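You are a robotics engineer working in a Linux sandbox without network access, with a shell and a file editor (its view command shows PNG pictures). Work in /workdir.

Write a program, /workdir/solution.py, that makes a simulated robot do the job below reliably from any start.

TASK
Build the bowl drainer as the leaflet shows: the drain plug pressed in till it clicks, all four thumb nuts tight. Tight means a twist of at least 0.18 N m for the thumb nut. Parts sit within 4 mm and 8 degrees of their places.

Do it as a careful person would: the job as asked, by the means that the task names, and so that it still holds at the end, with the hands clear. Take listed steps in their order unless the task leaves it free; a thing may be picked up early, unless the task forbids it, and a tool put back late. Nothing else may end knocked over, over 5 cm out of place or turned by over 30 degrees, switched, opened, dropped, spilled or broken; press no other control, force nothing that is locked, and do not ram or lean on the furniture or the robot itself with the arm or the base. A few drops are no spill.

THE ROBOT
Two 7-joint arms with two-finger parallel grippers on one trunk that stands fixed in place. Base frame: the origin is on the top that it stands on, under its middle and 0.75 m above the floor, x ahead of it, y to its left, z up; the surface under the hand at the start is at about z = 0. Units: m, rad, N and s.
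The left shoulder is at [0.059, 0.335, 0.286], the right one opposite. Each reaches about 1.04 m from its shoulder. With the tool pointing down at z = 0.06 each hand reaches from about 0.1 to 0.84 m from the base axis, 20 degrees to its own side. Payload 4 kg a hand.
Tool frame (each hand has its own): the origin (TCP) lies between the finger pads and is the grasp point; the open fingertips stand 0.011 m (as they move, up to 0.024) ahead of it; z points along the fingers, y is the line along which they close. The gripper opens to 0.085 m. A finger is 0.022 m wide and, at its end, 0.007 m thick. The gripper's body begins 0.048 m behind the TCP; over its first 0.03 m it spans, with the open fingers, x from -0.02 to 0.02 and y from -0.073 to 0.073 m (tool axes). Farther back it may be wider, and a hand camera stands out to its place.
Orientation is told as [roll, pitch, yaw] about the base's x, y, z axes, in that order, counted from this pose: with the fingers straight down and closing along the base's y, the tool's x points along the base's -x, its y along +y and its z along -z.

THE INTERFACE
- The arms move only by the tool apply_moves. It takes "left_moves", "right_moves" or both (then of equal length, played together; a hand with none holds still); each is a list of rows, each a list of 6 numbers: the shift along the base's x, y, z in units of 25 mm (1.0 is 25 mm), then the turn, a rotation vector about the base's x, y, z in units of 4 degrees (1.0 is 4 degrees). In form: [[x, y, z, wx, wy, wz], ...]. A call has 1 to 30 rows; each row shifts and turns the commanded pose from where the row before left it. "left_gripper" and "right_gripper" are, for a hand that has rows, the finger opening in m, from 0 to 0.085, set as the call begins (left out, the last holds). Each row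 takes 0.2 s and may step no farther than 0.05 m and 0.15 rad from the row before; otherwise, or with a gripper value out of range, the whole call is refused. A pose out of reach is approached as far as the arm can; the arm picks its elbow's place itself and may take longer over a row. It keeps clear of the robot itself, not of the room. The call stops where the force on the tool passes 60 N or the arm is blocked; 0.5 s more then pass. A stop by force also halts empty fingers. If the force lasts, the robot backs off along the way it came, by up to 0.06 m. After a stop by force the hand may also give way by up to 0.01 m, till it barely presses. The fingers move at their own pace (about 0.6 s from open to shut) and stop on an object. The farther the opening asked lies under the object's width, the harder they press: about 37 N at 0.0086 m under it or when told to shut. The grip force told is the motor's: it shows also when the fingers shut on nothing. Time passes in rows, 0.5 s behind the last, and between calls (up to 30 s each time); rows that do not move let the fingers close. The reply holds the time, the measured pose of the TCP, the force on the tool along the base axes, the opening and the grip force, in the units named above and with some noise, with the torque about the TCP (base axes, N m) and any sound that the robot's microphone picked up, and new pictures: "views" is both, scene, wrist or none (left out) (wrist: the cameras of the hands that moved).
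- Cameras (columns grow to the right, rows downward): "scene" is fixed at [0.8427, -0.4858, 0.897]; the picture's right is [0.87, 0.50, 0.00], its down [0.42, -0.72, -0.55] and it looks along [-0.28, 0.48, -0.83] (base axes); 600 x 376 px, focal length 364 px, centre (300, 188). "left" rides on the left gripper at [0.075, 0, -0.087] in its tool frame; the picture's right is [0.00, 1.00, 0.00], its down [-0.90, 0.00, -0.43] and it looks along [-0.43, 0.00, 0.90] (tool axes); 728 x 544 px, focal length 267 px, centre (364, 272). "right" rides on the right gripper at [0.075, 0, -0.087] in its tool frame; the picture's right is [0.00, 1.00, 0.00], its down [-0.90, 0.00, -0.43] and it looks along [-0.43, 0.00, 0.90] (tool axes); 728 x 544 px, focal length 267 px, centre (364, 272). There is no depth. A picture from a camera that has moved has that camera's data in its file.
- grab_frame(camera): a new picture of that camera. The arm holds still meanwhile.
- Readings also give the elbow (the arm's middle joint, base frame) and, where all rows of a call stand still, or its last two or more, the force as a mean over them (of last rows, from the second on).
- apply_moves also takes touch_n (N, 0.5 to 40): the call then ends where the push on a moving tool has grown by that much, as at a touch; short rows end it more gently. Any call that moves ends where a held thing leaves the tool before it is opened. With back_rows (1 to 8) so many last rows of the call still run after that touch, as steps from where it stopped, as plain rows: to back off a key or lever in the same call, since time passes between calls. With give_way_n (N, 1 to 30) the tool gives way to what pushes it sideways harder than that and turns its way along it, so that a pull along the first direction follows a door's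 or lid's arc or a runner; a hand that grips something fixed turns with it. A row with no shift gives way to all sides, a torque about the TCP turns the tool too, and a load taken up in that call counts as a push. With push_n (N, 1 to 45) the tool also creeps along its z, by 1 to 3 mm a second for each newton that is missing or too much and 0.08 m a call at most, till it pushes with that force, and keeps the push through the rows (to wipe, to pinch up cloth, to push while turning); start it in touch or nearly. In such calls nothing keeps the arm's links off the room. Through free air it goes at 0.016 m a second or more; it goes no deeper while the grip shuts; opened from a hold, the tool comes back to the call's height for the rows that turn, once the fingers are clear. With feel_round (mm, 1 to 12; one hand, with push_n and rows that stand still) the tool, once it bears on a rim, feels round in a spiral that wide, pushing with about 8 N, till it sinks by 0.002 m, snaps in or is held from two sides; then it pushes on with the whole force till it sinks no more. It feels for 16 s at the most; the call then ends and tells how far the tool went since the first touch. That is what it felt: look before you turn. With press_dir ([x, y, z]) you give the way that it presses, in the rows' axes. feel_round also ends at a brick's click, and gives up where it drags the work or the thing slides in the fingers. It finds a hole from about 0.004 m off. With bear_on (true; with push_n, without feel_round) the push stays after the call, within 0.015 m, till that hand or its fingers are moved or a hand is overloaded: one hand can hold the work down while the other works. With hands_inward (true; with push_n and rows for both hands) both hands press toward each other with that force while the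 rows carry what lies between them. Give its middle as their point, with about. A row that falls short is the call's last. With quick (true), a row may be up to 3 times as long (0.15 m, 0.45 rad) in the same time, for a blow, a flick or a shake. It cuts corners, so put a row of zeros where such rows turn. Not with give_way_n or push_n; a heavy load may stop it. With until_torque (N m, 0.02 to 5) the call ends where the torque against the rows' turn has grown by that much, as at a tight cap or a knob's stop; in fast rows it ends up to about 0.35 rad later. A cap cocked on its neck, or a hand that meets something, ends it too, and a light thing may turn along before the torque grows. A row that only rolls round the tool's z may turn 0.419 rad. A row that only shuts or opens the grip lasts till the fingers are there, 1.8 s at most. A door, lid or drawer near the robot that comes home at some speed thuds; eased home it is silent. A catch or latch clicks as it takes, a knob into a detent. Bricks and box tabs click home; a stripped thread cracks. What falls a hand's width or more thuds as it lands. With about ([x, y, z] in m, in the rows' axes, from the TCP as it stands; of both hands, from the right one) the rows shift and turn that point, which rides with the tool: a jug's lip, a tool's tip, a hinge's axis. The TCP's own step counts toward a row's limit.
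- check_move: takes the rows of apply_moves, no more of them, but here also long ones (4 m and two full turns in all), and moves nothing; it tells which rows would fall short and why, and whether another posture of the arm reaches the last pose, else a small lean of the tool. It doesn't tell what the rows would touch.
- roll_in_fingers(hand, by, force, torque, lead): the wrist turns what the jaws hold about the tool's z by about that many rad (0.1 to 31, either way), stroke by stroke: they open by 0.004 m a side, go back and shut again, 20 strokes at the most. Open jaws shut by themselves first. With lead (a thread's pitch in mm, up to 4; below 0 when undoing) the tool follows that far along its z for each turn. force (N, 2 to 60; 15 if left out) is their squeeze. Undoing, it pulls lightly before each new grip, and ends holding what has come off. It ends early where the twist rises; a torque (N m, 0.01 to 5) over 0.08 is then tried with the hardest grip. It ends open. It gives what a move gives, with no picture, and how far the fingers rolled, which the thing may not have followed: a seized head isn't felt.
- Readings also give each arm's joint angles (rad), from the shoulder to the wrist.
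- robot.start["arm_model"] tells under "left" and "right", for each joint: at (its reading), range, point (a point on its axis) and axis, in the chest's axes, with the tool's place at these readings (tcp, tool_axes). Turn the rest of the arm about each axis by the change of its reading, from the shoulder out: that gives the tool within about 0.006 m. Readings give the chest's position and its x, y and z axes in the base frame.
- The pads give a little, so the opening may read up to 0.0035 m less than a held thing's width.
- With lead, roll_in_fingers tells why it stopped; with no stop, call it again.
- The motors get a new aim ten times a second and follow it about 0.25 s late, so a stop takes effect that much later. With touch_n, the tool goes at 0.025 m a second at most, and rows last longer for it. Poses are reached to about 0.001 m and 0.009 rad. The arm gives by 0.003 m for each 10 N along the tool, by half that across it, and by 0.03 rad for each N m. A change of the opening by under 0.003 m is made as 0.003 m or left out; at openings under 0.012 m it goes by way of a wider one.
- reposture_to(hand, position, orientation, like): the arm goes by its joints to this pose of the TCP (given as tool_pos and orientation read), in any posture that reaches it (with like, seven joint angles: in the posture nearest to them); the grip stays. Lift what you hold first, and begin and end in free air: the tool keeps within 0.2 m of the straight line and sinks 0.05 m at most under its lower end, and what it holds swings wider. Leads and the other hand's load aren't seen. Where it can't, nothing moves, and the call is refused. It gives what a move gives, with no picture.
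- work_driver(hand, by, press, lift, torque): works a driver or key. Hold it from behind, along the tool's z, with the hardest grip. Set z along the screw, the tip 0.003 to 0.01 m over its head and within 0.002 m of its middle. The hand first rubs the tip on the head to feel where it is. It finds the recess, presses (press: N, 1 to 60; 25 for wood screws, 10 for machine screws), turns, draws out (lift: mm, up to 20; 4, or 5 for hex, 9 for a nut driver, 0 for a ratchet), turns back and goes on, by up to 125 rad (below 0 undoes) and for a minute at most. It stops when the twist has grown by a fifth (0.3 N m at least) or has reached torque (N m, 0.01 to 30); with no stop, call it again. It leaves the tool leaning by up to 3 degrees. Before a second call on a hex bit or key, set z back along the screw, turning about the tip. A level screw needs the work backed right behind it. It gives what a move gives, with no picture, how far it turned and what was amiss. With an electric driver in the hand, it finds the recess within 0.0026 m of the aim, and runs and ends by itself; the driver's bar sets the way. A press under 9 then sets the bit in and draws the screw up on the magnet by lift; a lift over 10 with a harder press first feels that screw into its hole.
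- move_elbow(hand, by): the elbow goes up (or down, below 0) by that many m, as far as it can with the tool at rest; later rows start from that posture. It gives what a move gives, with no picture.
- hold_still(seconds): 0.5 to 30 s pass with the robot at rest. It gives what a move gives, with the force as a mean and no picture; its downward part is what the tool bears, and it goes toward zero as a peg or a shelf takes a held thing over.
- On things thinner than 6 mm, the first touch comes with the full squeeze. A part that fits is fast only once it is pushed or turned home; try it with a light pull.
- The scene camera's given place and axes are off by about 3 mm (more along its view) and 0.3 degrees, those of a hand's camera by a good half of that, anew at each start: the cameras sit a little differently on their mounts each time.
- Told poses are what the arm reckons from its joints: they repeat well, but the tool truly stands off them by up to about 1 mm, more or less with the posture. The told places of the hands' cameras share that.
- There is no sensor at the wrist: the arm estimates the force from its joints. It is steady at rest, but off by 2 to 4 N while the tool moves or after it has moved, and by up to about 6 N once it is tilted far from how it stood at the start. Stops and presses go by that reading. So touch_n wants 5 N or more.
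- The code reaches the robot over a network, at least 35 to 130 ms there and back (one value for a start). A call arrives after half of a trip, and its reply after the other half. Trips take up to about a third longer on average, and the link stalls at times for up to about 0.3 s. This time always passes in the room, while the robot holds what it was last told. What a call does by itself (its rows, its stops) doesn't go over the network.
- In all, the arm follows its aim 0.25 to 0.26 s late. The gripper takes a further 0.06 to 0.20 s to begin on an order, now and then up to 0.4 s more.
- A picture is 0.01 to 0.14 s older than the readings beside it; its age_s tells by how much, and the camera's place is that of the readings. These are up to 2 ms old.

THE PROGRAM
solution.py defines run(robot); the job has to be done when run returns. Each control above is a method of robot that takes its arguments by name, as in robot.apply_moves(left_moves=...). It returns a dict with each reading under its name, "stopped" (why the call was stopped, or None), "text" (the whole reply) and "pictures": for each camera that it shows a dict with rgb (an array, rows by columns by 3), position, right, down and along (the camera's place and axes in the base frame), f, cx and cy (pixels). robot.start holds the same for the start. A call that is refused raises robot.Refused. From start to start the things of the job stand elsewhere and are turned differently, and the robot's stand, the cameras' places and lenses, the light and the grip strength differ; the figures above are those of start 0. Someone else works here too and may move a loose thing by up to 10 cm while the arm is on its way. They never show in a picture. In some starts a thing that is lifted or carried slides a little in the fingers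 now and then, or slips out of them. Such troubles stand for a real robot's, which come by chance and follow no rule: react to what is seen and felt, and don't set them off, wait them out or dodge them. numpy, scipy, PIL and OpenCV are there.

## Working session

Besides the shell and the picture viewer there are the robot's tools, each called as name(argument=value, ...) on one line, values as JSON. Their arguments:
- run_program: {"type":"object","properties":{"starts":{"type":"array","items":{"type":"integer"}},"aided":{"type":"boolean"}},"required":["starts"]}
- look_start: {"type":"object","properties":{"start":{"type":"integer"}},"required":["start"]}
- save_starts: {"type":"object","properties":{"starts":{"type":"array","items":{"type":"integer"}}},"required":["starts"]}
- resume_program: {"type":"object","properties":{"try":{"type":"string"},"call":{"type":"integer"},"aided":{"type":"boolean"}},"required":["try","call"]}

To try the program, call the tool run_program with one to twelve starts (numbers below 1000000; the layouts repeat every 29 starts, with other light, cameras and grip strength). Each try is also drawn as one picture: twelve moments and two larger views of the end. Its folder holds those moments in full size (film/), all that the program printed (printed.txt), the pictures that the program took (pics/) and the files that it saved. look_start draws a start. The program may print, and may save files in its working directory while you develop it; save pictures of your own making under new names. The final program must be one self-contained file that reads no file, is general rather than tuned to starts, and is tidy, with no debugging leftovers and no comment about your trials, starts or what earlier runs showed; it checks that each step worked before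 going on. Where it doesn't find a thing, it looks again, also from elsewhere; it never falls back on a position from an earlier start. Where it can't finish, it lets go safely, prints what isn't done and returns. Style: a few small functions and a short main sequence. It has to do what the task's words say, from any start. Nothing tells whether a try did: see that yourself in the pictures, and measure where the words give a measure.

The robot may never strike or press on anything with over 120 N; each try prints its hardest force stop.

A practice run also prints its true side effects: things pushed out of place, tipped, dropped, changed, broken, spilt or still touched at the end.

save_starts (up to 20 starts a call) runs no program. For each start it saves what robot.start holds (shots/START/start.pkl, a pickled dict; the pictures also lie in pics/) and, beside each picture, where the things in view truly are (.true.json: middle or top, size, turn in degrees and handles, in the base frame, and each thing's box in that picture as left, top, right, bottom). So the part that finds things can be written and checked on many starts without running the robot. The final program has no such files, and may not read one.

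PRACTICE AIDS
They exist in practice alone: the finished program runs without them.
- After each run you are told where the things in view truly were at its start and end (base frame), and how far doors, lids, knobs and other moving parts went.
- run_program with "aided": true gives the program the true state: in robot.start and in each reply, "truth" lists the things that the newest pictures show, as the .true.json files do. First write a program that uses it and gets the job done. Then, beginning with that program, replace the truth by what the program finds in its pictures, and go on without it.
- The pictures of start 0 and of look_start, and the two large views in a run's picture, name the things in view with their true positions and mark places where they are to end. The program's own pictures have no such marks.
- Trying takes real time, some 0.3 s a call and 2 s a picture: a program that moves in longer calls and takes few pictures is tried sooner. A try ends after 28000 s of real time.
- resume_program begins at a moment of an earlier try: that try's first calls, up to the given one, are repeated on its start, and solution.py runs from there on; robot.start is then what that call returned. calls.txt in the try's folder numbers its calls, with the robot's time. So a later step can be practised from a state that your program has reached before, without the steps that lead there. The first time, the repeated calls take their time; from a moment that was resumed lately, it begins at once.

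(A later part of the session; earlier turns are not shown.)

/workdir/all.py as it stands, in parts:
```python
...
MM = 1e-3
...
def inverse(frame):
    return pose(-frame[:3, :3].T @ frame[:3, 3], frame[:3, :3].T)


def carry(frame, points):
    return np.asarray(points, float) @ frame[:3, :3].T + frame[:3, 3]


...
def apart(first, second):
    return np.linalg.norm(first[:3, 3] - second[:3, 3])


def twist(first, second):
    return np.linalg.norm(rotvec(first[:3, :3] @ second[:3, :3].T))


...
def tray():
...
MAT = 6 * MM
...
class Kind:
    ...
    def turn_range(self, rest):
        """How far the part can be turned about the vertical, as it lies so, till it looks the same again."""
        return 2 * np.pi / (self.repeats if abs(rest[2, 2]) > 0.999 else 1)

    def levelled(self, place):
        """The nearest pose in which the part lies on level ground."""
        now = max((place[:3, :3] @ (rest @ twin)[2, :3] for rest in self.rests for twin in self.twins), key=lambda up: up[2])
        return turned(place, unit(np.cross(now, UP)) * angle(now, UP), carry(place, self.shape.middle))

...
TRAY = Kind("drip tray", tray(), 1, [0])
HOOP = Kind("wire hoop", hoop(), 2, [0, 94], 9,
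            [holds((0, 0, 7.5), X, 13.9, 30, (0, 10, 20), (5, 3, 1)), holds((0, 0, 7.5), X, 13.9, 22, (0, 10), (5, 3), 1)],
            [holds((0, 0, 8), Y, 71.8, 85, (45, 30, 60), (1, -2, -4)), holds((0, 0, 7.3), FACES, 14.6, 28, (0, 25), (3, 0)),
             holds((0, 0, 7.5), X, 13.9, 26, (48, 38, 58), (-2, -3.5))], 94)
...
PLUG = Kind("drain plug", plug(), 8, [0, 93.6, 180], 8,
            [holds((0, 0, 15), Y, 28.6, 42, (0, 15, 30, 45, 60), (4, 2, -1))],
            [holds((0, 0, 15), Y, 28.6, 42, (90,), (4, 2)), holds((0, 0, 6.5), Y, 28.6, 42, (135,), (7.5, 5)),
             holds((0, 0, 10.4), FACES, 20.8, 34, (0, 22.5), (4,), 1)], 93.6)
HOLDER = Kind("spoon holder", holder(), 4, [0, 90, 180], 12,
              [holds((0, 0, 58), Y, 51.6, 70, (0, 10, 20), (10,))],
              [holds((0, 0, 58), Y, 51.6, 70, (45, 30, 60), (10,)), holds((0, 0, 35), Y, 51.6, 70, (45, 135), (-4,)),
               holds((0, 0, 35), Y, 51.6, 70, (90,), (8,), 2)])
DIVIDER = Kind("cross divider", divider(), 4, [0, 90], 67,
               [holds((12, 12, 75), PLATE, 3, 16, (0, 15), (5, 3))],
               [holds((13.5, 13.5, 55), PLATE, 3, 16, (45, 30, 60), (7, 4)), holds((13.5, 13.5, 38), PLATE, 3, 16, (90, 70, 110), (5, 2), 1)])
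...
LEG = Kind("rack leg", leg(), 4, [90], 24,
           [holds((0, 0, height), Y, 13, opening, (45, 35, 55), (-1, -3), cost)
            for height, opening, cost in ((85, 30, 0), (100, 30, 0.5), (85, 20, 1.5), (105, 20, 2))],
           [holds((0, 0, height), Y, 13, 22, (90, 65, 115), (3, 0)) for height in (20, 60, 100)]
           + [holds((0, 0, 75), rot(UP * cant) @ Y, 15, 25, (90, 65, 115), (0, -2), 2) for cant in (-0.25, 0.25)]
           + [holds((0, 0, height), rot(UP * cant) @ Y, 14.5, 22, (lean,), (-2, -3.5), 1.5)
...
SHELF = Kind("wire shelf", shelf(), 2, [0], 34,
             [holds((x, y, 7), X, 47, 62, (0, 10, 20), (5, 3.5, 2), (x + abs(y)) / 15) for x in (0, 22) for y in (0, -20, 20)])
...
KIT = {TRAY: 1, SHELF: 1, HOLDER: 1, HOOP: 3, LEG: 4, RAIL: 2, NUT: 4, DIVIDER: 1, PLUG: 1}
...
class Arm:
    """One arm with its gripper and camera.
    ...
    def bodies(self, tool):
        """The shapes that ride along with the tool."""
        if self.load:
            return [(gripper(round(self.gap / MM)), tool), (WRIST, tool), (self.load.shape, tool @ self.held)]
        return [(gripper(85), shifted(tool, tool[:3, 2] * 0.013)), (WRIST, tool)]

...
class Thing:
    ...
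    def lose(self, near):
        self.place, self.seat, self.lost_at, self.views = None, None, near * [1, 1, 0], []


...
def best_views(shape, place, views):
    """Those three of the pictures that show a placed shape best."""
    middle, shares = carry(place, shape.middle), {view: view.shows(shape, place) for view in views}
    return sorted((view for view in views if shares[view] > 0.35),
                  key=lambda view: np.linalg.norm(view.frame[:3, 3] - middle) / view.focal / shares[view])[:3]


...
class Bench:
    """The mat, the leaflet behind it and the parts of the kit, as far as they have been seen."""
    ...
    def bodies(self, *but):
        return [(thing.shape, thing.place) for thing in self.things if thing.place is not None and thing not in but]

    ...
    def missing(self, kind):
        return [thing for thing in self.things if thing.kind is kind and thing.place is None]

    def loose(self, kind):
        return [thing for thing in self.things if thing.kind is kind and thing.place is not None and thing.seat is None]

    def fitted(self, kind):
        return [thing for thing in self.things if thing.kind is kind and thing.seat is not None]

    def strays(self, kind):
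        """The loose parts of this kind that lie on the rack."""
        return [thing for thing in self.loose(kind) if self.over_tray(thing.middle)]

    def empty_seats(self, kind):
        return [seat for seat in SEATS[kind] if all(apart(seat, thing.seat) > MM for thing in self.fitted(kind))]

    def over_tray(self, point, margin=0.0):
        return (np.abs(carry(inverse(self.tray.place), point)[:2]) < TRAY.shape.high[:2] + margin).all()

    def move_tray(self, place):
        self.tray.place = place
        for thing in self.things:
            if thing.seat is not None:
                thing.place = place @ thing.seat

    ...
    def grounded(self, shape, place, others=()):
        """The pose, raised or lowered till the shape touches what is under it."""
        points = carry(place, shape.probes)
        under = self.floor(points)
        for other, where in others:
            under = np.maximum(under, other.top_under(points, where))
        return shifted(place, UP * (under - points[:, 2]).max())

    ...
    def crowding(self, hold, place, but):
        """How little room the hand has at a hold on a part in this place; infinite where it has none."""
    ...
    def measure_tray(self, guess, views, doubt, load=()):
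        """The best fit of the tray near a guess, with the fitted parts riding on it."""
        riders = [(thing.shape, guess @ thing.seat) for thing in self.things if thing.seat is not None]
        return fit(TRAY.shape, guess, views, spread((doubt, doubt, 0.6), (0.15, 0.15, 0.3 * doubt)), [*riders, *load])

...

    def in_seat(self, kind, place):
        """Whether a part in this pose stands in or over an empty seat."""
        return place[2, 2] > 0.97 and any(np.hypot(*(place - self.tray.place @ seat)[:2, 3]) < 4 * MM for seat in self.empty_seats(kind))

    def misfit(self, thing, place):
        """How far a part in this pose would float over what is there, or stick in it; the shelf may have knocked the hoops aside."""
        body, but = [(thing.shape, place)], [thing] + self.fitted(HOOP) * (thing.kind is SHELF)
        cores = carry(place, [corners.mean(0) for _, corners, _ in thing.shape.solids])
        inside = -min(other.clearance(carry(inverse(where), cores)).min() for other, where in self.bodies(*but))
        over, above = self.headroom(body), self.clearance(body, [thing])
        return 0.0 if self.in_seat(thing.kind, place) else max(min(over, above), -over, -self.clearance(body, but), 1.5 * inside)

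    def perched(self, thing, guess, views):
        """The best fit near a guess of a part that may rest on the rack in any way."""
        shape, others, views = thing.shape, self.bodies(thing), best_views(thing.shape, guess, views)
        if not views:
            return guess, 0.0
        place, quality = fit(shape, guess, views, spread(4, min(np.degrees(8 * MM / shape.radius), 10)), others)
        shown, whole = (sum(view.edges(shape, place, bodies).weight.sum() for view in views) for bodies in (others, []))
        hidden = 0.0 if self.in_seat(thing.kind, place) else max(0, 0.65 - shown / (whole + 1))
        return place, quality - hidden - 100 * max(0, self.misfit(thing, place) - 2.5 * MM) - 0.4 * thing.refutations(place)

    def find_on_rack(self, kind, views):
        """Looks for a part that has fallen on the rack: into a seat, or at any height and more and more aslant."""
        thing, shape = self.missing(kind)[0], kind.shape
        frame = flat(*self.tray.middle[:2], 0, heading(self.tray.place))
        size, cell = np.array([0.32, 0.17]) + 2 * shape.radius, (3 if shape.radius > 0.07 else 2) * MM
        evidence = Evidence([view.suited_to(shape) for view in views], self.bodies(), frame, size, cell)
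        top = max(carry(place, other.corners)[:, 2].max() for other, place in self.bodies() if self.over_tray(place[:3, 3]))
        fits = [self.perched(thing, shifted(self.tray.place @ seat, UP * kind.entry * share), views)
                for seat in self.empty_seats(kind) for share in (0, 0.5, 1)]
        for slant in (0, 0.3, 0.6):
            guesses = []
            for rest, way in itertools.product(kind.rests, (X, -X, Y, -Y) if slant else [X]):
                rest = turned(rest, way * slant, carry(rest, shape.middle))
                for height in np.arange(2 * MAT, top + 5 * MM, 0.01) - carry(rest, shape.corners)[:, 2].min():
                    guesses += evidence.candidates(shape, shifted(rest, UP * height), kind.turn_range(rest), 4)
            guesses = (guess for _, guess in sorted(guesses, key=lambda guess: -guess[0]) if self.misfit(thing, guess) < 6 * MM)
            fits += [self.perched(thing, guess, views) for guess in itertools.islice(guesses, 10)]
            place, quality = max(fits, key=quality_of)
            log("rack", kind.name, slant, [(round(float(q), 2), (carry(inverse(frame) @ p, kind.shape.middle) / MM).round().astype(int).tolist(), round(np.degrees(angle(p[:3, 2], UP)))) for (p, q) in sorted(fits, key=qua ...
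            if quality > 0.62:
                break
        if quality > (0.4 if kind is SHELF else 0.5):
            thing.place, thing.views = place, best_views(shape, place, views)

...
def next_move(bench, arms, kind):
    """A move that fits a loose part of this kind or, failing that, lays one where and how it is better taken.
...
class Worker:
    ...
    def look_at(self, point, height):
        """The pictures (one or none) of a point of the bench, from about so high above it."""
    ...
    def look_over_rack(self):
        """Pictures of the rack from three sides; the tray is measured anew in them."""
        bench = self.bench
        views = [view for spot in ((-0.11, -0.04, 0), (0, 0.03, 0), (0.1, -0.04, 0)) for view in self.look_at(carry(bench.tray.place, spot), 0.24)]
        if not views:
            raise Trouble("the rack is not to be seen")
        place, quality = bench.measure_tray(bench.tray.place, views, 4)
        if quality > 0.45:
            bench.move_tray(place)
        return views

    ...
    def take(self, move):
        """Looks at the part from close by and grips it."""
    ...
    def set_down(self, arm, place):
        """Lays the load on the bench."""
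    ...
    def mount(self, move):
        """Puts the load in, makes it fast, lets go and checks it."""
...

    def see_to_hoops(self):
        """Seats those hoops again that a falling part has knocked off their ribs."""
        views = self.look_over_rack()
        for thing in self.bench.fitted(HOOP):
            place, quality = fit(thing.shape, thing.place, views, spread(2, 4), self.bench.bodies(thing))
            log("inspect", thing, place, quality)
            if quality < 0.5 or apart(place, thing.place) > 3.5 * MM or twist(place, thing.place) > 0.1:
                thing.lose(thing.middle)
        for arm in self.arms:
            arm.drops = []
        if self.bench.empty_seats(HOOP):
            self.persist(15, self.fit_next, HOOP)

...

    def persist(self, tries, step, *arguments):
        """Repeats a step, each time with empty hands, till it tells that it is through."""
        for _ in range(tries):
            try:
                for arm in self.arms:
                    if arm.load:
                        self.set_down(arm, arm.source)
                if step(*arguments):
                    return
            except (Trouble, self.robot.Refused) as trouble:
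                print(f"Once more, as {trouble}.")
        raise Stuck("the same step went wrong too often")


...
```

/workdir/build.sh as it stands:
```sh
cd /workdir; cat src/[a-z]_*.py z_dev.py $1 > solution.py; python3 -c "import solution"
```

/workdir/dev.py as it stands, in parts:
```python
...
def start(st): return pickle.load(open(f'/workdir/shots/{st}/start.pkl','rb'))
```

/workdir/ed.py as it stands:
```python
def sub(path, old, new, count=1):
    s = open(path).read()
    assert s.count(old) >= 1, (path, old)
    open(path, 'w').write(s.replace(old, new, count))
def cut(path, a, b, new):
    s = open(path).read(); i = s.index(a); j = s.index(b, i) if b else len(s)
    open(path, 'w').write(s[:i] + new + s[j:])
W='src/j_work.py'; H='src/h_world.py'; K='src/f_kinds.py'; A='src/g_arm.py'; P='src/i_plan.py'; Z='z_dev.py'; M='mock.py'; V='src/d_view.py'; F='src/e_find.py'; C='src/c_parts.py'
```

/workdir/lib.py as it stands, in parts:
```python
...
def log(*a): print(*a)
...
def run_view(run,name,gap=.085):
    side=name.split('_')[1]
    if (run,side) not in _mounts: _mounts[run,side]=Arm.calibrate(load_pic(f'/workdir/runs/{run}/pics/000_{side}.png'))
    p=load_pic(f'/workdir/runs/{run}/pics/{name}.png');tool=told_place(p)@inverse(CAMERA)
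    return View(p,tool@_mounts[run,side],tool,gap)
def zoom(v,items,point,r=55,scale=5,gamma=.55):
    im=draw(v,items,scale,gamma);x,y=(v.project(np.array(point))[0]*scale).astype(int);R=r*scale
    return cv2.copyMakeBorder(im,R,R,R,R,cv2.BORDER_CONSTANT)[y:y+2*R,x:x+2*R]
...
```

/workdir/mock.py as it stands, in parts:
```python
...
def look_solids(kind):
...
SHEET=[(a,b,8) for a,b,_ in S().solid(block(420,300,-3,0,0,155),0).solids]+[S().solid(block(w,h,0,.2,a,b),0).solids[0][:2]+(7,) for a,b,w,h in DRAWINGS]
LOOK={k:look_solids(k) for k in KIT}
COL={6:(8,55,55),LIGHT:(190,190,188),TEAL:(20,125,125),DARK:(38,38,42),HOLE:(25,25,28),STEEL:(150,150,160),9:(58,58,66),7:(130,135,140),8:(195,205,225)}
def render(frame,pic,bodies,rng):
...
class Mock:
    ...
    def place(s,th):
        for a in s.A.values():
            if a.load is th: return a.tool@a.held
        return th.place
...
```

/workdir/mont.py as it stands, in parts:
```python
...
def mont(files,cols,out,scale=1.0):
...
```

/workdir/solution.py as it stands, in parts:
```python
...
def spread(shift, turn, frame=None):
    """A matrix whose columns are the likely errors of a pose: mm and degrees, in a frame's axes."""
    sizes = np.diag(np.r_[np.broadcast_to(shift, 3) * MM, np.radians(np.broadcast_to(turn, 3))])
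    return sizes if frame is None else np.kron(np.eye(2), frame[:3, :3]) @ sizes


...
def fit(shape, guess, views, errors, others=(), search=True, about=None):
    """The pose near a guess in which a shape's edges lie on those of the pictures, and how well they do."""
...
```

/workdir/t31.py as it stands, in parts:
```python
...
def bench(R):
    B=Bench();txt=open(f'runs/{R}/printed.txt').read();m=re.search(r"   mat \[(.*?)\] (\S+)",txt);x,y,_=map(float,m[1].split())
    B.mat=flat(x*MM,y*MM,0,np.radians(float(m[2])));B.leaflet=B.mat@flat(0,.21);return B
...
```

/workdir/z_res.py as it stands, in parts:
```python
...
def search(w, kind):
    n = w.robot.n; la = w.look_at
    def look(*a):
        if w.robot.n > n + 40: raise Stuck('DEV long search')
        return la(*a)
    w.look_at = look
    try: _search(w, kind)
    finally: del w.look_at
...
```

View /workdir/v/a.png

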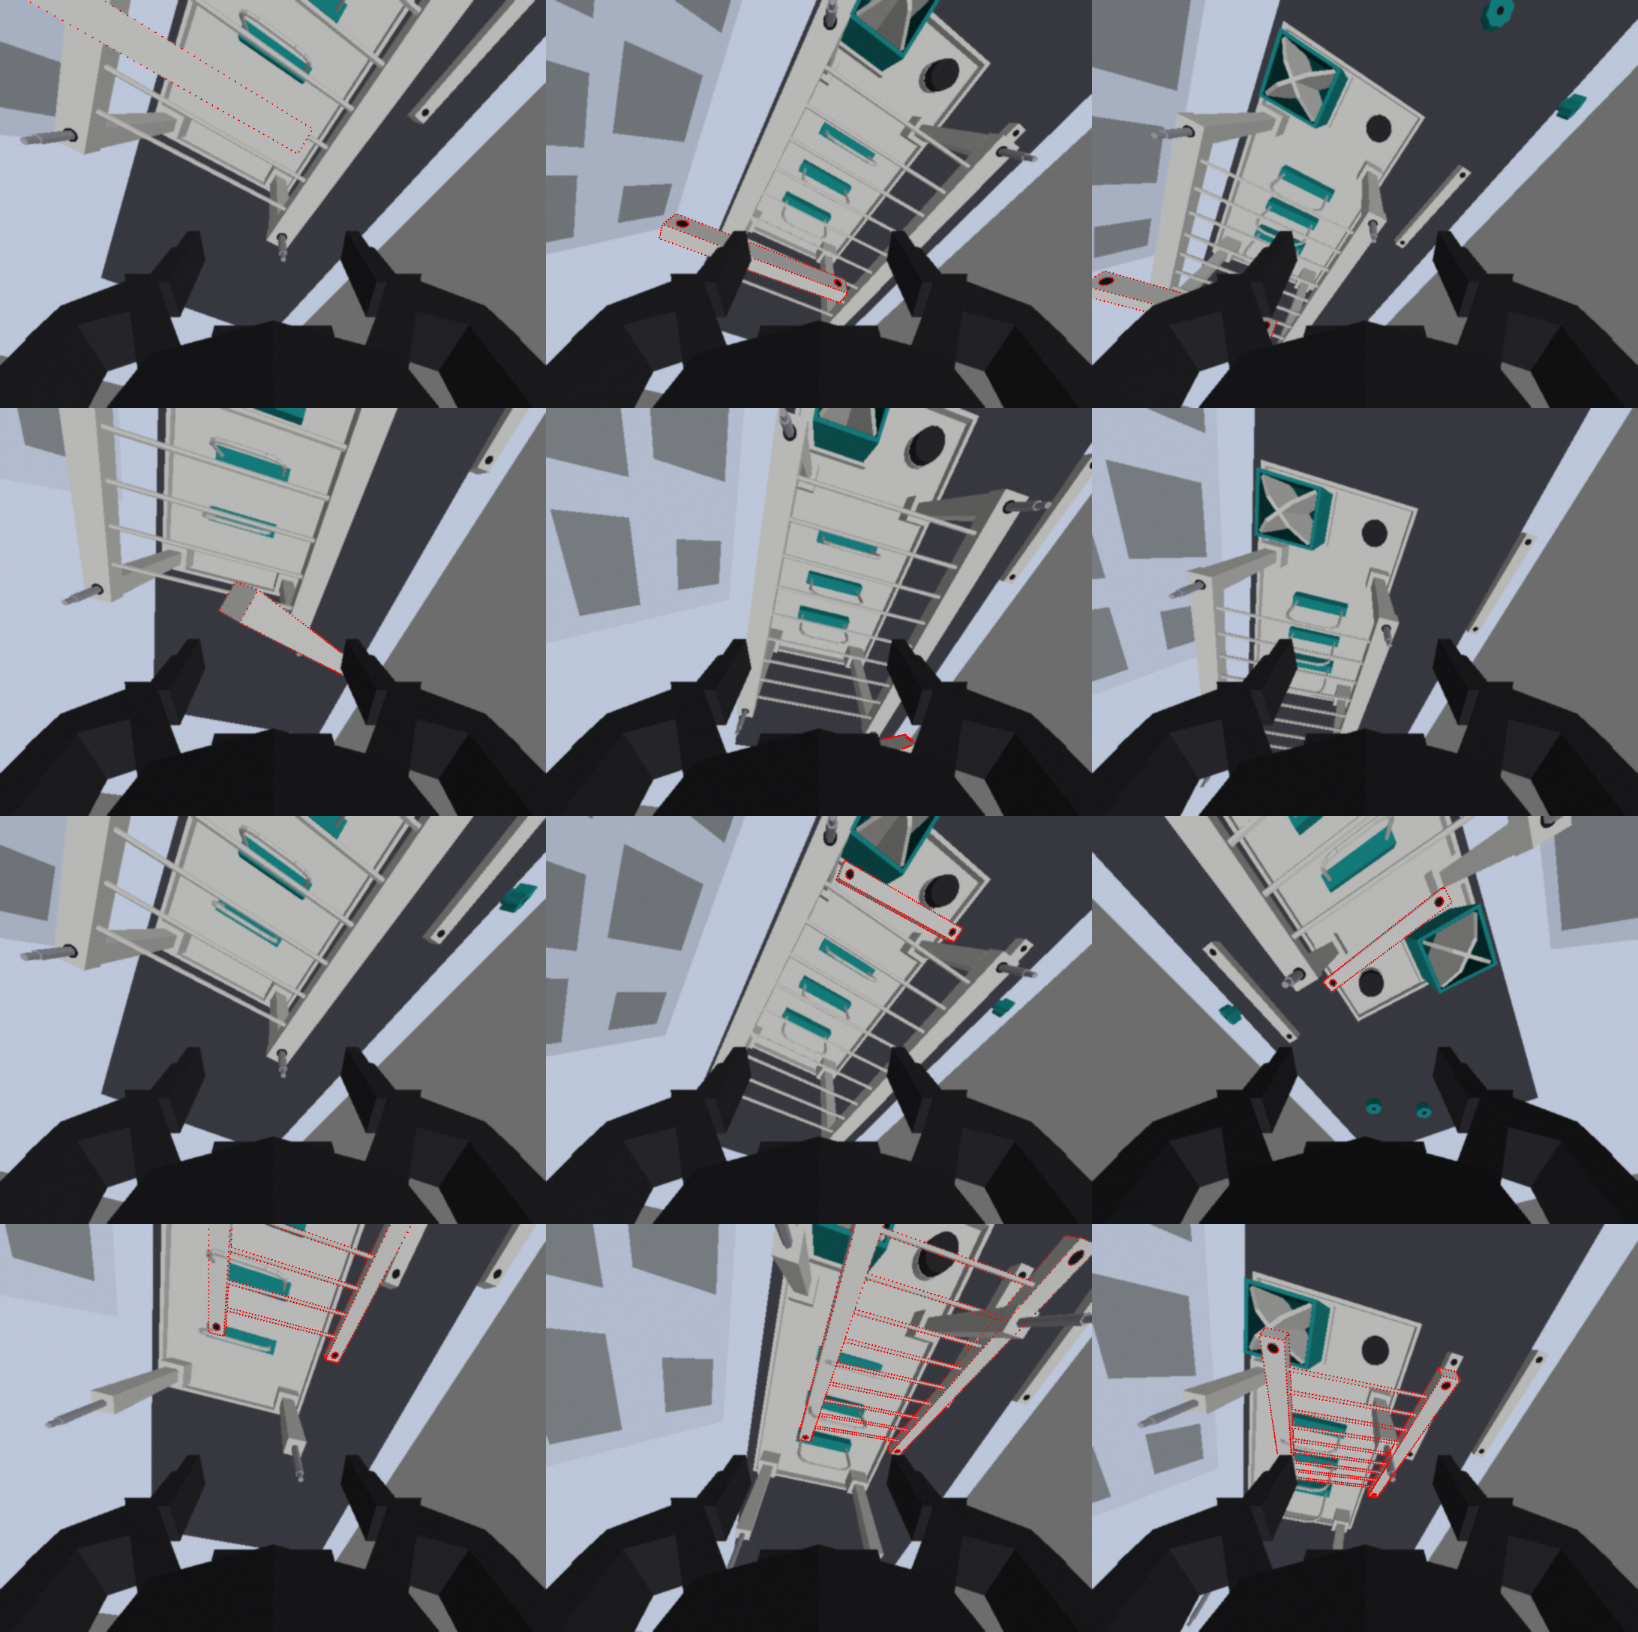

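```bash
cd /workdir; python3 - <<'E'
from ed import *
sub(H,'''        return (np.abs(carry(inverse(self.tray.place), point)[:2]) < TRAY.shape.high[:2] + margin).all()
''','''        return (np.abs(carry(inverse(self.tray.place), points)[..., :2]) < TRAY.shape.high[:2] + margin).all(-1)

    def rack_height(self):
        return max(carry(place, shape.corners)[:, 2].max() for shape, place in self.bodies() if self.over_tray(place[:3, 3]))
''')
sub(H,'def over_tray(self, point, margin=0.0):','def over_tray(self, points, margin=0.01):')
sub(H,'''        top = max(carry(place, other.corners)[:, 2].max() for other, place in self.bodies() if self.over_tray(place[:3, 3]))
''','')
sub(H,'np.arange(2 * MAT, top + 5 * MM, 0.01)','np.arange(2 * MAT, self.rack_height() + 4 * MM, 8 * MM)')
sub(H,'kind.turn_range(rest), 4)','kind.turn_range(rest), 8, self.over_tray)')
sub(H,'itertools.islice(guesses, 10)','itertools.islice(guesses, 24)')
sub(H,'''        return [thing for thing in self.loose(kind) if self.over_tray(thing.middle)]''','''        return [thing for thing in self.loose(kind) if self.over_tray(thing.middle, 5 * MM)]''')
sub(W,'''        bench = self.bench
        views = [view for spot in ((-0.11, -0.04, 0), (0, 0.03, 0), (0.1, -0.04, 0)) for view in self.look_at(carry(bench.tray.place, spot), 0.24)]
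''','''        bench = self.bench
        spots = carry(bench.tray.place, [(-0.1, -0.03, 0), (-0.02, 0.02, 0), (0.08, -0.03, 0)])
        views = [view for spot in spots for view in self.look_at(spot, 0.18 + bench.rack_height())]
''')
sub(M,"LOOK={k:look_solids(k) for k in KIT}","LOOK={k:look_solids(k) for k in KIT}\nLOOK[TRAY]=[(a,b,10 if i==0 else c) for i,(a,b,c) in enumerate(LOOK[TRAY])]")
sub(M,"COL={6:","COL={10:(160,160,158),6:")
E
(timeout 170 python3 -u t41.py rail 1 3 4 5 6 7 8 > v/o1.txt 2>&1 &); (timeout 100 python3 -u t41.py shelf 4 5 6 7; timeout 70 python3 -u t41.py nut 1 2 3 4 5) 2>&1 | cut -c1-200; cut -c1-200 v/o1.txt
```

```text
TRUE 4 1 [ 19. -37.  59.] 23 q 0.65 0.65 misfit 0.6
   rack wire shelf 0 [(0.17, [15, -39, 76], 8), (0.17, [39, -66, 160], 2), (0.16, [18, -59, 142], 5), (0.16, [-36, -2, 152], 1)]
   rack wire shelf 0.3 [(0.18, [36, 26, 170], 15), (0.17, [15, -39, 76], 8), (0.17, [39, -66, 160], 2), (0.16, [77, 44, 153], 11)]
   rack wire shelf 0.6 [(0.22, [6, -4, 124], 39), (0.19, [20, 6, 138], 32), (0.18, [36, 26, 170], 15), (0.17, [36, -21, 165], 34)]
==> 70 None
TRUE 5 1 [-43.  24.  39.] 2 q 0.6 0.6 misfit 0.3
   rack wire shelf 0 [(0.61, [-42, 24, 40], 2), (0.61, [-42, 24, 40], 2), (0.6, [-42, 24, 40], 2), (0.6, [-42, 25, 40], 2)]
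TRUE 1 0 [-83.  32. 151.] 81 q 0.8 0.8 misfit 0.3
   rack thumb nut 0 [(0.75, [-83, 32, 152], 83), (0.74, [-83, 32, 152], 83), (0.73, [-83, 32, 152], 83), (0.42, [-80, 32, 151], 17)]
==> 10 [-0.3 -0.2 -0. ]
   plan thumb nut 6.13 right relay
   plan time 3
TRUE 2 0 [-88. -27. 149.] 103 q 0.74 0.72 misfit 0.2
   rack thumb nut 0 [(0.74, [-87, -26, 150], 103), (0.73, [-87, -26, 150], 103), (0.72, [-87, -26, 150], 103), (0.44, [-88, -24, 150], 66)]
==> 8 [-0.3  0.6  1.2]
   plan thumb nut 9.18 left relay
   plan time 8
TRUE 3 0 [ 45. -72. 152.] 13 q 0.87 0.87 misfit 0.7
   rack thumb nut 0 [(0.87, [45, -72, 152], 13), (0.87, [45, -72, 152], 13), (0.86, [45, -72, 152], 13), (0.8, [45, -72, 152], 13)]
==> 9 [0.1 0.  0.2]
   plan thumb nut 0.13 right 
   plan time 1
TRUE 4 0 [ 54.  -1. 159.] 14 q 0.85 0.84 misfit 0.7
   rack thumb nut 0 [(0.85, [54, -1, 159], 14), (0.85, [54, -1, 159], 14), (0.85, [54, -1, 159], 14), (0.85, [54, -2, 159], 14)]
==> 8 [-0.1 -0.  -0. ]
   plan thumb nut 0.11 right 
   plan time 2
TRUE 5 0 [ 68. -36. 165.] 180 q 0.71 0.71 misfit 0.4
TRUE 1 0 [-83.  32. 151.] 90 q 0.67 0.67 misfit 0.3
   rack side rail 0 [(0.67, [-83, 32, 151], 89), (0.67, [-83, 32, 151], 91), (0.67, [-83, 32, 151], 89), (0.4, [-83, 32, 152], 2)]
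==> 9 [ 0.  -0.1 -0.1]
   plan side rail 7.87 right relay
   plan time 4
TRUE 3 0 [ 45. -72. 150.] 10 q 0.77 0.77 misfit 0.8
   rack side rail 0 [(0.77, [45, -72, 150], 10), (0.59, [44, -72, 149], 87), (0.47, [41, -61, 151], 93), (0.47, [41, -60, 152], 87)]
==> 10 [ 0.  -0.1  0. ]
   plan side rail 1.77 right 
   plan time 1
TRUE 4 1 [-139.  -77.  159.] 118 q 0.82 0.81 misfit 1.0
   rack side rail 0 [(0.34, [132, 75, 108], 99), (0.31, [133, 77, 98], 100), (0.3, [133, 77, 97], 79), (0.28, [66, 82, 136], 78)]
   rack side rail 0.3 [(0.45, [-139, -81, 164], 65), (0.38, [146, 84, 75], 108), (0.34, [132, 75, 108], 99), (0.32, [142, 81, 85], 104)]
   rack side rail 0.6 [(0.45, [-139, -81, 164], 65), (0.38, [146, 84, 75], 108), (0.34, [132, 75, 108], 99), (0.32, [142, 81, 85], 104)]
==> 55 None
TRUE 5 1 [ 92. -17.  35.] 6 q 0.79 0.79 misfit 0.5
   rack side rail 0 [(0.79, [91, -17, 35], 6), (0.79, [91, -17, 35], 6), (0.64, [91, -17, 35], 89), (0.6, [92, -17, 35], 84)]
==> 13 [ 0.1 -0.2  0.4]
```

```bash
cd /workdir; python3 - <<'E'
from ed import *
sub(H,'''        place, quality = fit(shape, guess, views, spread(4, min(np.degrees(8 * MM / shape.radius), 10)), others)
''','''        arms = np.sqrt(shape.radius ** 2 - np.minimum((shape.high - shape.middle) ** 2, shape.radius ** 2 - 0.04 ** 2).clip(0))
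        place, quality = fit(shape, guess, views, spread(4, np.minimum(np.degrees(10 * MM / arms), 14), guess), others)
''')
sub(H,'''        arms = np.sqrt(shape.radius ** 2 - np.minimum((shape.high - shape.middle) ** 2, shape.radius ** 2 - 0.04 ** 2).clip(0))
        place, quality = fit(shape, guess, views, spread(4, np.minimum(np.degrees(10 * MM / arms), 14), guess), others)
''','''        half = shape.high - shape.middle
        turns = np.minimum(np.degrees(10 * MM / np.sqrt(half @ half - half ** 2)), 14)
        place, quality = fit(shape, guess, views, spread(4, turns, guess), others)
''')
E
cp solution.py final_keep.py; sh build.sh z_res.py; wc -l solution.py; (X=z_res.py T=rack,shelf timeout 1200 python3 -u mock.py 11 > v/rk11.txt 2>&1 &) ; sleep 150; grep -E "=====|DEV|plan|Once more|Stopped|HIT|RESULT|END|short|Error|Trace|\*\*|rack |inspect|relocate" v/rk11.txt | cut -c1-200
```

```text
1963 solution.py
===== wire shelf real 0 call 0
   plan wire shelf 1.26 right 
   relocate wire shelf q0.86 d[-0.   0.1  0. ] r[-0.  0. -0.] err [-0.   0.1  0. ] tilt 0/0
** fell on rack wire shelf [-47.    0.4  23.9] 0.9942526197928838
Once more, as the wire shelf slipped out of the fingers.
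===== wire shelf real 3 call 12
   rack wire shelf 0 [(0.58, [-46, 0, 36], 6), (0.58, [-46, 0, 36], 6), (0.58, [-46, 0, 36], 6), (0.42, [-24, 4, 35], 5)]
   rack wire shelf 0.3 [(0.58, [-46, 0, 36], 6), (0.58, [-46, 0, 36], 6), (0.58, [-46, 0, 36], 6), (0.47, [-46, 0, 39], 8)]
   rack wire shelf 0.6 [(0.58, [-46, 0, 36], 6), (0.58, [-46, 0, 36], 6), (0.58, [-46, 0, 36], 6), (0.47, [-46, 0, 39], 8)]
```

```bash
cd /workdir; python3 - <<'E'
from ed import *
sub(H,'''        thing, shape = self.missing(kind)[0], kind.shape
        frame =''','''        thing, shape, least = self.missing(kind)[0], kind.shape, 0.4 if kind is SHELF else 0.5
        frame =''')
sub(H,'''            if quality > 0.62:
                break
        if quality > (0.4 if kind is SHELF else 0.5):''','''            if quality > least + 0.12:
                break
        if quality > least:''')
E
sh build.sh z_res.py; sleep 45; grep -E "=====|DEV|plan|Once more|Stopped|HIT|RESULT|END|short|Error|Trace|\*\*|rack |inspect|relocate" v/rk11.txt | cut -c1-200 | tail -n +10
```

```text
   plan wire shelf 7.49 right relay
   relocate wire shelf q0.57 d[ 0.1 -0.  -0.1] r[-0.2  0.2  0. ] err [0.2 0.4 0.5] tilt 6/6
** HIT hand-wire hoop
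Once more, as the fingers missed the wire shelf.
===== wire shelf real 194 call 31
```

```bash
cd /workdir; pkill -f mock.py; python3 - <<'E'
from ed import *
cut(W,'    def see_to_hoops(self):','    def persist(','''    def check_hoops(self):
        """Finds those hoops that a falling part has knocked off their ribs."""
        views = self.look_over_rack()
        for thing in self.bench.fitted(HOOP):
            place, quality = fit(thing.shape, thing.place, views, spread(2, 4), self.bench.bodies(thing))
            log("inspect", thing, place, quality)
            if quality < 0.5 or apart(place, thing.place) > 3.5 * MM or twist(place, thing.place) > 0.1:
                thing.lose(thing.middle)
        for _ in self.bench.missing(HOOP):
            self.bench.find_on_rack(HOOP, views)

    def fit_next(self, kind):
        """Makes one move with a part of this kind, or puts right what a fall has upset; tells whether all its seats are filled."""
        bench = self.bench
        for wanted in (TRAY, kind):
            self.search(wanted)
        if not bench.fitted(SHELF) and any(bench.over_tray(spot, 0.05) for arm in self.arms for spot in arm.drops):
            self.check_hoops()
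            if not bench.strays(kind):
                for arm in self.arms:
                    arm.drops.clear()
                if kind is not HOOP and bench.empty_seats(HOOP):
                    self.persist(15, self.fit_next, HOOP)
        move = next_move(bench, self.arms, kind)
        self.take(move)
        if move.seat is None:
            self.set_down(move.arm, move.goal)
            move.thing.place = bench.grounded(kind.shape, kind.levelled(move.thing.place))
        else:
            self.mount(move)
        return not bench.empty_seats(kind)

''')
sub(H,'''place[2, 2] > 0.97 and any(np.hypot(*(place - self.tray.place @ seat)[:2, 3]) < 4 * MM''','''place[2, 2] > 0.9 and any(np.hypot(*(place - self.tray.place @ seat)[:2, 3]) < 7 * MM''')
E
cat > t43.py <<'E'
from lib import *
import time
run='015_start31351'
b=Bench();b.mat,b.leaflet,ps=pickle.load(open('b31351.pkl','rb'))
for t,(p,s) in zip(b.things,ps): t.place,t.seat=p,s
if sys.argv[1]=='a':
    vs=[run_view(run,n) for n in ('226_right','232_right','237_right')]
    b.things[1].lose(np.zeros(3));b.find_on_rack(SHELF,vs)
    hs=b.fitted(HOOP);hs[0].lose(np.zeros(3));hs[2].lose(np.zeros(3))
    for _ in b.missing(HOOP): b.find_on_rack(HOOP,vs)
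    mont([zoom(v,[(t.shape,t.place) for t in hs if t.place is not None],hs[1].middle,r=80,scale=3) for v in vs],3,'v/a.png')
    for cost in (0,):
        class R: start=start(2)
        arms=[Arm(R,s) for s in('left','right')]
        m=next_move(b,arms,SHELF);print(m.hold.tool[:3,3]/MM,b.crowding(m.hold,m.start,[m.thing]))
else:
    near=[run_view(run,n) for n in '011_right 016_right 019_right 022_right 024_right 033_left 036_left 039_left'.split()]
    for t in b.things[1:]:
        if t.seat is not None: t.lose(np.zeros(3))
    vs=best_views(TRAY.shape,b.tray.place,near);p,q=b.measure_tray(b.tray.place,vs,4);print(q);b.move_tray(p)
    for kind in (HOOP,PLUG,HOLDER,DIVIDER,LEG):
        t0=time.time();b.find_on_rack(kind,vs);print('== absent',kind.name,round(time.time()-t0),[t.middle for t in b.loose(kind)])
        for t in b.loose(kind): t.lose(np.zeros(3))
E
sh build.sh z_res.py; (python3 -u t43.py b > v/o2.txt 2>&1 &); python3 -u t43.py a; cat v/o2.txt
```

```text
rack wire shelf 0 [(0.66, [-27, 2, 37], 4), (0.24, [43, 57, 118], 1), (0.23, [37, 51, 133], 11), (0.21, [-42, 59, 124], 4)]
rack wire hoop 0 [(0.7, [6, 0, 49], 19), (0.7, [6, 0, 48], 18), (0.64, [-84, 0, 48], 7), (0.64, [-84, 0, 48], 7)]
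rack wire hoop 0 [(0.7, [6, 0, 49], 19), (0.7, [6, 0, 49], 19), (0.66, [6, 0, 47], 18), (0.64, [-84, 0, 48], 7)]
plan wire shelf 4.71 right relay
[ 0.          0.         25.10998077] 1.2616246
0.7506519646925915
rack wire hoop 0 [(0.39, [-130, 85, 69], 83), (0.32, [-124, 76, 65], 16), (0.26, [-92, 71, 64], 6), (0.19, [-89, 77, 59], 19)]
rack wire hoop 0.3 [(0.39, [-130, 85, 69], 83), (0.38, [-144, 76, 48], 90), (0.33, [-120, 77, 60], 17), (0.32, [-124, 76, 65], 16)]
rack wire hoop 0.6 [(0.39, [-130, 85, 69], 83), (0.38, [-144, 76, 48], 90), (0.33, [-120, 77, 60], 17), (0.32, [-124, 76, 65], 16)]
== absent wire hoop 25 []
rack drain plug 0 [(0.3, [41, 78, 38], 105), (0.29, [120, 74, 38], 90), (0.28, [142, 77, 28], 87), (0.26, [114, 24, 24], 31)]
rack drain plug 0.3 [(0.3, [41, 78, 38], 105), (0.29, [120, 74, 38], 90), (0.29, [-88, 80, 34], 102), (0.28, [142, 77, 28], 87)]
rack drain plug 0.6 [(0.3, [41, 78, 38], 105), (0.29, [120, 74, 38], 90), (0.29, [-88, 80, 34], 102), (0.28, [142, 77, 28], 87)]
== absent drain plug 12 []
```

View /workdir/v/a.png

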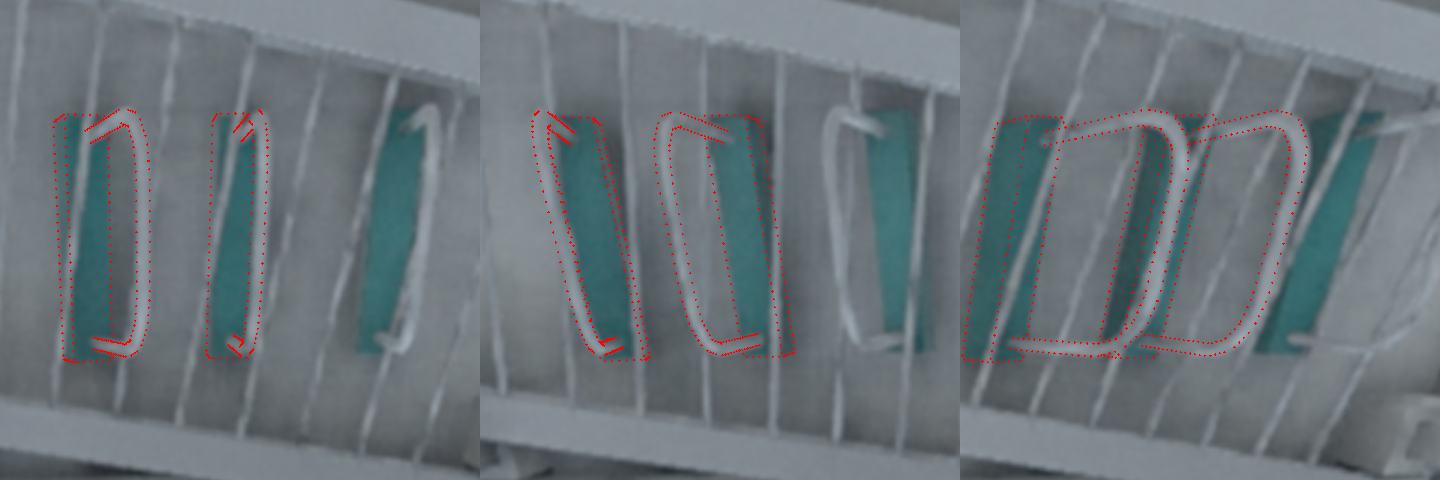

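```bash
cd /workdir; python3 - <<'E'
from ed import *
cut(H,'    def in_seat(self, kind, place):','    def misfit(','''    def in_seat(self, thing, place):
        """Whether a part in this pose stands in or over a seat in which no other one is."""
        others = [other.place for other in self.loose(thing.kind) if other is not thing]
        seats = [self.tray.place @ seat for seat in self.empty_seats(thing.kind)]
        in_one, taken = (any(np.hypot(*(place - spot)[:2, 3]) < reach for spot in spots) for spots, reach in ((seats, 7 * MM), (others, 0.015)))
        return place[2, 2] > 0.9 and in_one and not taken

''')
sub(H,'self.in_seat(thing.kind, place)','self.in_seat(thing, place)',2)
E
python3 -u t43.py a; cat v/o2.txt | tail -n +10;  sh build.sh z_res.py; (X=z_res.py T=rack,shelf timeout 1500 python3 -u mock.py 11 > v/rk11.txt 2>&1 &)
```

```text
rack wire shelf 0 [(0.66, [-27, 2, 37], 4), (0.24, [43, 57, 118], 1), (0.23, [37, 51, 133], 11), (0.21, [-42, 59, 124], 4)]
rack wire hoop 0 [(0.7, [6, 0, 49], 19), (0.7, [6, 0, 48], 18), (0.64, [-84, 0, 48], 7), (0.64, [-84, 0, 48], 7)]
rack wire hoop 0 [(0.64, [-84, 0, 48], 7), (0.64, [-84, 0, 48], 7), (0.64, [-83, 0, 48], 7), (0.6, [16, 72, 55], 11)]
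plan wire shelf 6.35 right relay
[ 22.         -20.          23.60998077] 0.4784556
rack spoon holder 0 [(0.15, [151, 40, 54], 90), (0.14, [137, 46, 68], 25), (0.13, [104, 33, 74], 3), (0.13, [116, 36, 57], 16)]
rack spoon holder 0.3 [(0.17, [152, 38, 53], 100), (0.17, [137, 50, 68], 23), (0.17, [150, 36, 56], 97), (0.15, [151, 40, 54], 90)]
rack spoon holder 0.6 [(0.2, [158, 38, 64], 151), (0.19, [159, 39, 63], 150), (0.18, [159, 39, 63], 151), (0.18, [153, 38, 67], 33)]
== absent spoon holder 19 []
rack cross divider 0 [(0.31, [93, 73, 67], 12), (0.28, [-153, 82, 79], 2), (0.25, [126, 83, 69], 4), (0.24, [87, 85, 60], 15)]
rack cross divider 0.3 [(0.39, [-154, 93, 80], 15), (0.31, [93, 73, 67], 12), (0.28, [-153, 82, 79], 2), (0.27, [118, 82, 71], 15)]
rack cross divider 0.6 [(0.39, [-154, 93, 80], 15), (0.36, [128, 97, 78], 26), (0.31, [93, 73, 67], 12), (0.29, [103, 96, 78], 38)]
== absent cross divider 20 []
rack rack leg 0 [(0.36, [-142, 69, 116], 13), (0.34, [-47, -81, 36], 97), (0.34, [68, 58, 112], 7), (0.3, [77, 78, 43], 84)]
rack rack leg 0.3 [(0.43, [-151, -21, 60], 108), (0.4, [-50, 76, 32], 91), (0.38, [-71, -81, 36], 97), (0.37, [-50, -79, 30], 92)]
rack rack leg 0.6 [(0.46, [-152, -24, 55], 120), (0.45, [-135, 93, 56], 57), (0.44, [-151, -18, 63], 122), (0.43, [-151, -21, 60], 108)]
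== absent rack leg 16 []
```

resume_program(try="015_start31351", call=186, aided=true)

```text
start 31351: the program ran to its end; ended at 870 s after 87 calls; force stops 0; side effects: none; picture: runs/016_start31351/film.png
truly, at the start (base frame, m): drip tray middle [0.462, -0.05, 0.021], turned 90.0 degrees; wire hoop middle [0.417, 0.155, 0.04], turned 86.0 degrees; wire hoop middle [0.417, 0.205, 0.04], turned 90.0 degrees; wire hoop middle [0.417, 0.255, 0.04], turned 94.0 degrees; rack leg middle [0.572, -0.383, 0.013], turned -85.0 degrees; rack leg middle [0.622, -0.383, 0.013], turned -85.0 degrees; rack leg middle [0.594, -0.178, 0.013], turned -85.0 degrees; rack leg middle [0.642, -0.178, 0.013], turned -85.0 degrees; wire shelf middle [0.429, -0.407, 0.012], turned 64.0 degrees; side rail middle [0.594, 0.02, 0.013], turned 178.0 degrees; side rail middle [0.642, 0.02, 0.013], turned -178.0 degrees; spoon holder middle [0.694, 0.325, 0.039], turned 95.0 degrees; cross divider middle [0.6, 0.271, 0.048], turned -74.0 degrees; drain plug middle [0.6, 0.347, 0.017], turned -19.0 degrees; thumb nut middle [0.49, 0.197, 0.014], turned -13.0 degrees; thumb nut middle [0.57, 0.399, 0.009], turned -98.0 degrees
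truly, at the end (base frame, m): drip tray middle [0.464, -0.054, 0.021], turned 91.0 degrees; wire hoop middle [0.556, -0.408, 0.04], turned 90.0 degrees; wire hoop middle [0.465, -0.142, 0.046], turned 91.0 degrees; wire hoop middle [0.463, -0.037, 0.046], turned -89.0 degrees; rack leg middle [0.53, -0.193, 0.089], turned 91.0 degrees; rack leg middle [0.402, -0.195, 0.089], turned 91.0 degrees; rack leg middle [0.526, 0.017, 0.089], turned -89.0 degrees; rack leg middle [0.398, 0.015, 0.089], turned -89.0 degrees; wire shelf middle [0.56, -0.39, 0.018], turned 90.0 degrees; side rail middle [0.594, 0.02, 0.013], turned 178.0 degrees; side rail middle [0.642, 0.02, 0.013], turned -178.0 degrees; spoon holder middle [0.427, 0.068, 0.047], turned 1.0 degrees; cross divider middle [0.426, 0.068, 0.058], turned -89.0 degrees; drain plug middle [0.507, 0.069, 0.027], turned -6.0 degrees; thumb nut middle [0.49, 0.197, 0.014], turned -13.0 degrees; thumb nut middle [0.57, 0.399, 0.009], turned -98.0 degrees
 0.94, -0.43, 0.96, 0.35, 1.31, 0.53] sw-21 lee174
#74 t825.6 [0.0+0.9s] move_ {'hand': 'left', 'by': 0.0197}   @ p[653, 123, 150] q[0.2, 0.92, -0.34, 0.96, 0.27, 1.3, 0.56] sw-17 lee174
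#75 t826.8 [0.0+9.8s] apply {'left_moves': 3, 'views': 'wrist'}   @ p[653, 123, 150] q[0.2, 0.92, -0.34, 0.96, 0.28, 1.3, 0.56] sw-17 lee174
   find wire hoop [(0.42, [684, 11, 38], 101), (0.41, [685, 44, 40], 98), (0.45, [685, 56, 40], 93), (0.31, [685, 3, 33], 101), (0.33, [686, 114, 40], 0), (0.38, [682, 1, 40], 96), (0.31, [686, 48, 40], 0), (0.35, [681, 157, 40], 96), (0.3, [686, 51, 40], 0)]
#76 t837.7 [4.3+10.0s] apply {'left_moves': 30}   @ p[417, 599, 353] q[-0.2, 0.36, 0.68, 1.33, -0.23, 1.53, -2.14] sw17 lee226
#77 t838.5 [0.0+1.6s] apply {'left_moves': 1}   @ p[409, 615, 360] q[-0.23, 0.37, 0.72, 1.3, -0.25, 1.56, -2.22] sw18 lee227
#78 t839.8 [0.0+1.1s] move_ {'hand': 'left', 'by': 0.0189}   @ p[410, 615, 360] q[-0.33, 0.35, 0.55, 1.3, -0.18, 1.54, -2.28] sw13 lee226
#79 t840.8 [0.0+1.2s] apply {'left_moves': 2}   @ p[409, 615, 360] q[-0.32, 0.35, 0.55, 1.3, -0.18, 1.54, -2.29] sw13 lee226
#80 t847.5 [0.1+6.2s] apply {'right_moves': 30, 'right_gripper': 0.085}   @ p[622, -423, 201] q[-0.35, 0.73, -0.37, 1.18, 0.26, 1.27, 0.85] sw16 lee144
#81 t849.9 [0.0+2.3s] apply {'right_moves': 9, 'right_gripper': 0.085}   @ p[689, -364, 151] q[-0.28, 0.97, -0.6, 0.94, 0.49, 1.35, 1.9] sw30 lee130
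#82 t851.3 [0.0+1.2s] move_ {'hand': 'right', 'by': 0.0311}   @ p[689, -364, 151] q[-0.19, 0.92, -0.32, 0.95, 0.26, 1.3, 2.01] sw16 lee130
#83 t852.5 [0.0+10.0s] apply {'right_moves': 3, 'views': 'wrist'}   @ p[690, -363, 150] q[-0.18, 0.92, -0.32, 0.95, 0.26, 1.3, 2.01] sw16 lee129
   find wire hoop [(0.31, [563, -301, 40], 96), (0.32, [540, -301, 40], 96), (0.65, [556, -408, 40], 0), (0.35, [585, -371, 40], 96), (0.4, [675, -301, 40], 0), (0.34, [675, -257, 40], 0), (0.65, [556, -408, 40], 0)]
DEV STUCK DEV long search
#84 t864.8 [5.7+11.8s] apply {'right_moves': 30}   @ p[476, -555, 310] q[-0.09, 0.43, 0.65, 1.37, -0.26, 1.42, -1.18] sw-18 lee161
#85 t867.2 [0.0+2.0s] apply {'right_moves': 9}   @ p[409, -614, 359] q[-0.08, 0.41, 0.96, 1.32, -0.34, 1.57, -2.14] sw-26 lee165
#86 t868.9 [0.0+1.3s] move_ {'hand': 'right', 'by': 0.0262}   @ p[409, -614, 359] q[-0.3, 0.35, 0.59, 1.31, -0.2, 1.53, -2.28] sw-14 lee165
#87 t869.9 [0.0+0.9s] apply {'right_moves': 2}   @ p[408, -614, 360] q[-0.3, 0.35, 0.59, 1.3, -0.2, 1.55, -2.28] sw-15 lee165
END real 700 in calls 419 calls 87 pics 31
```

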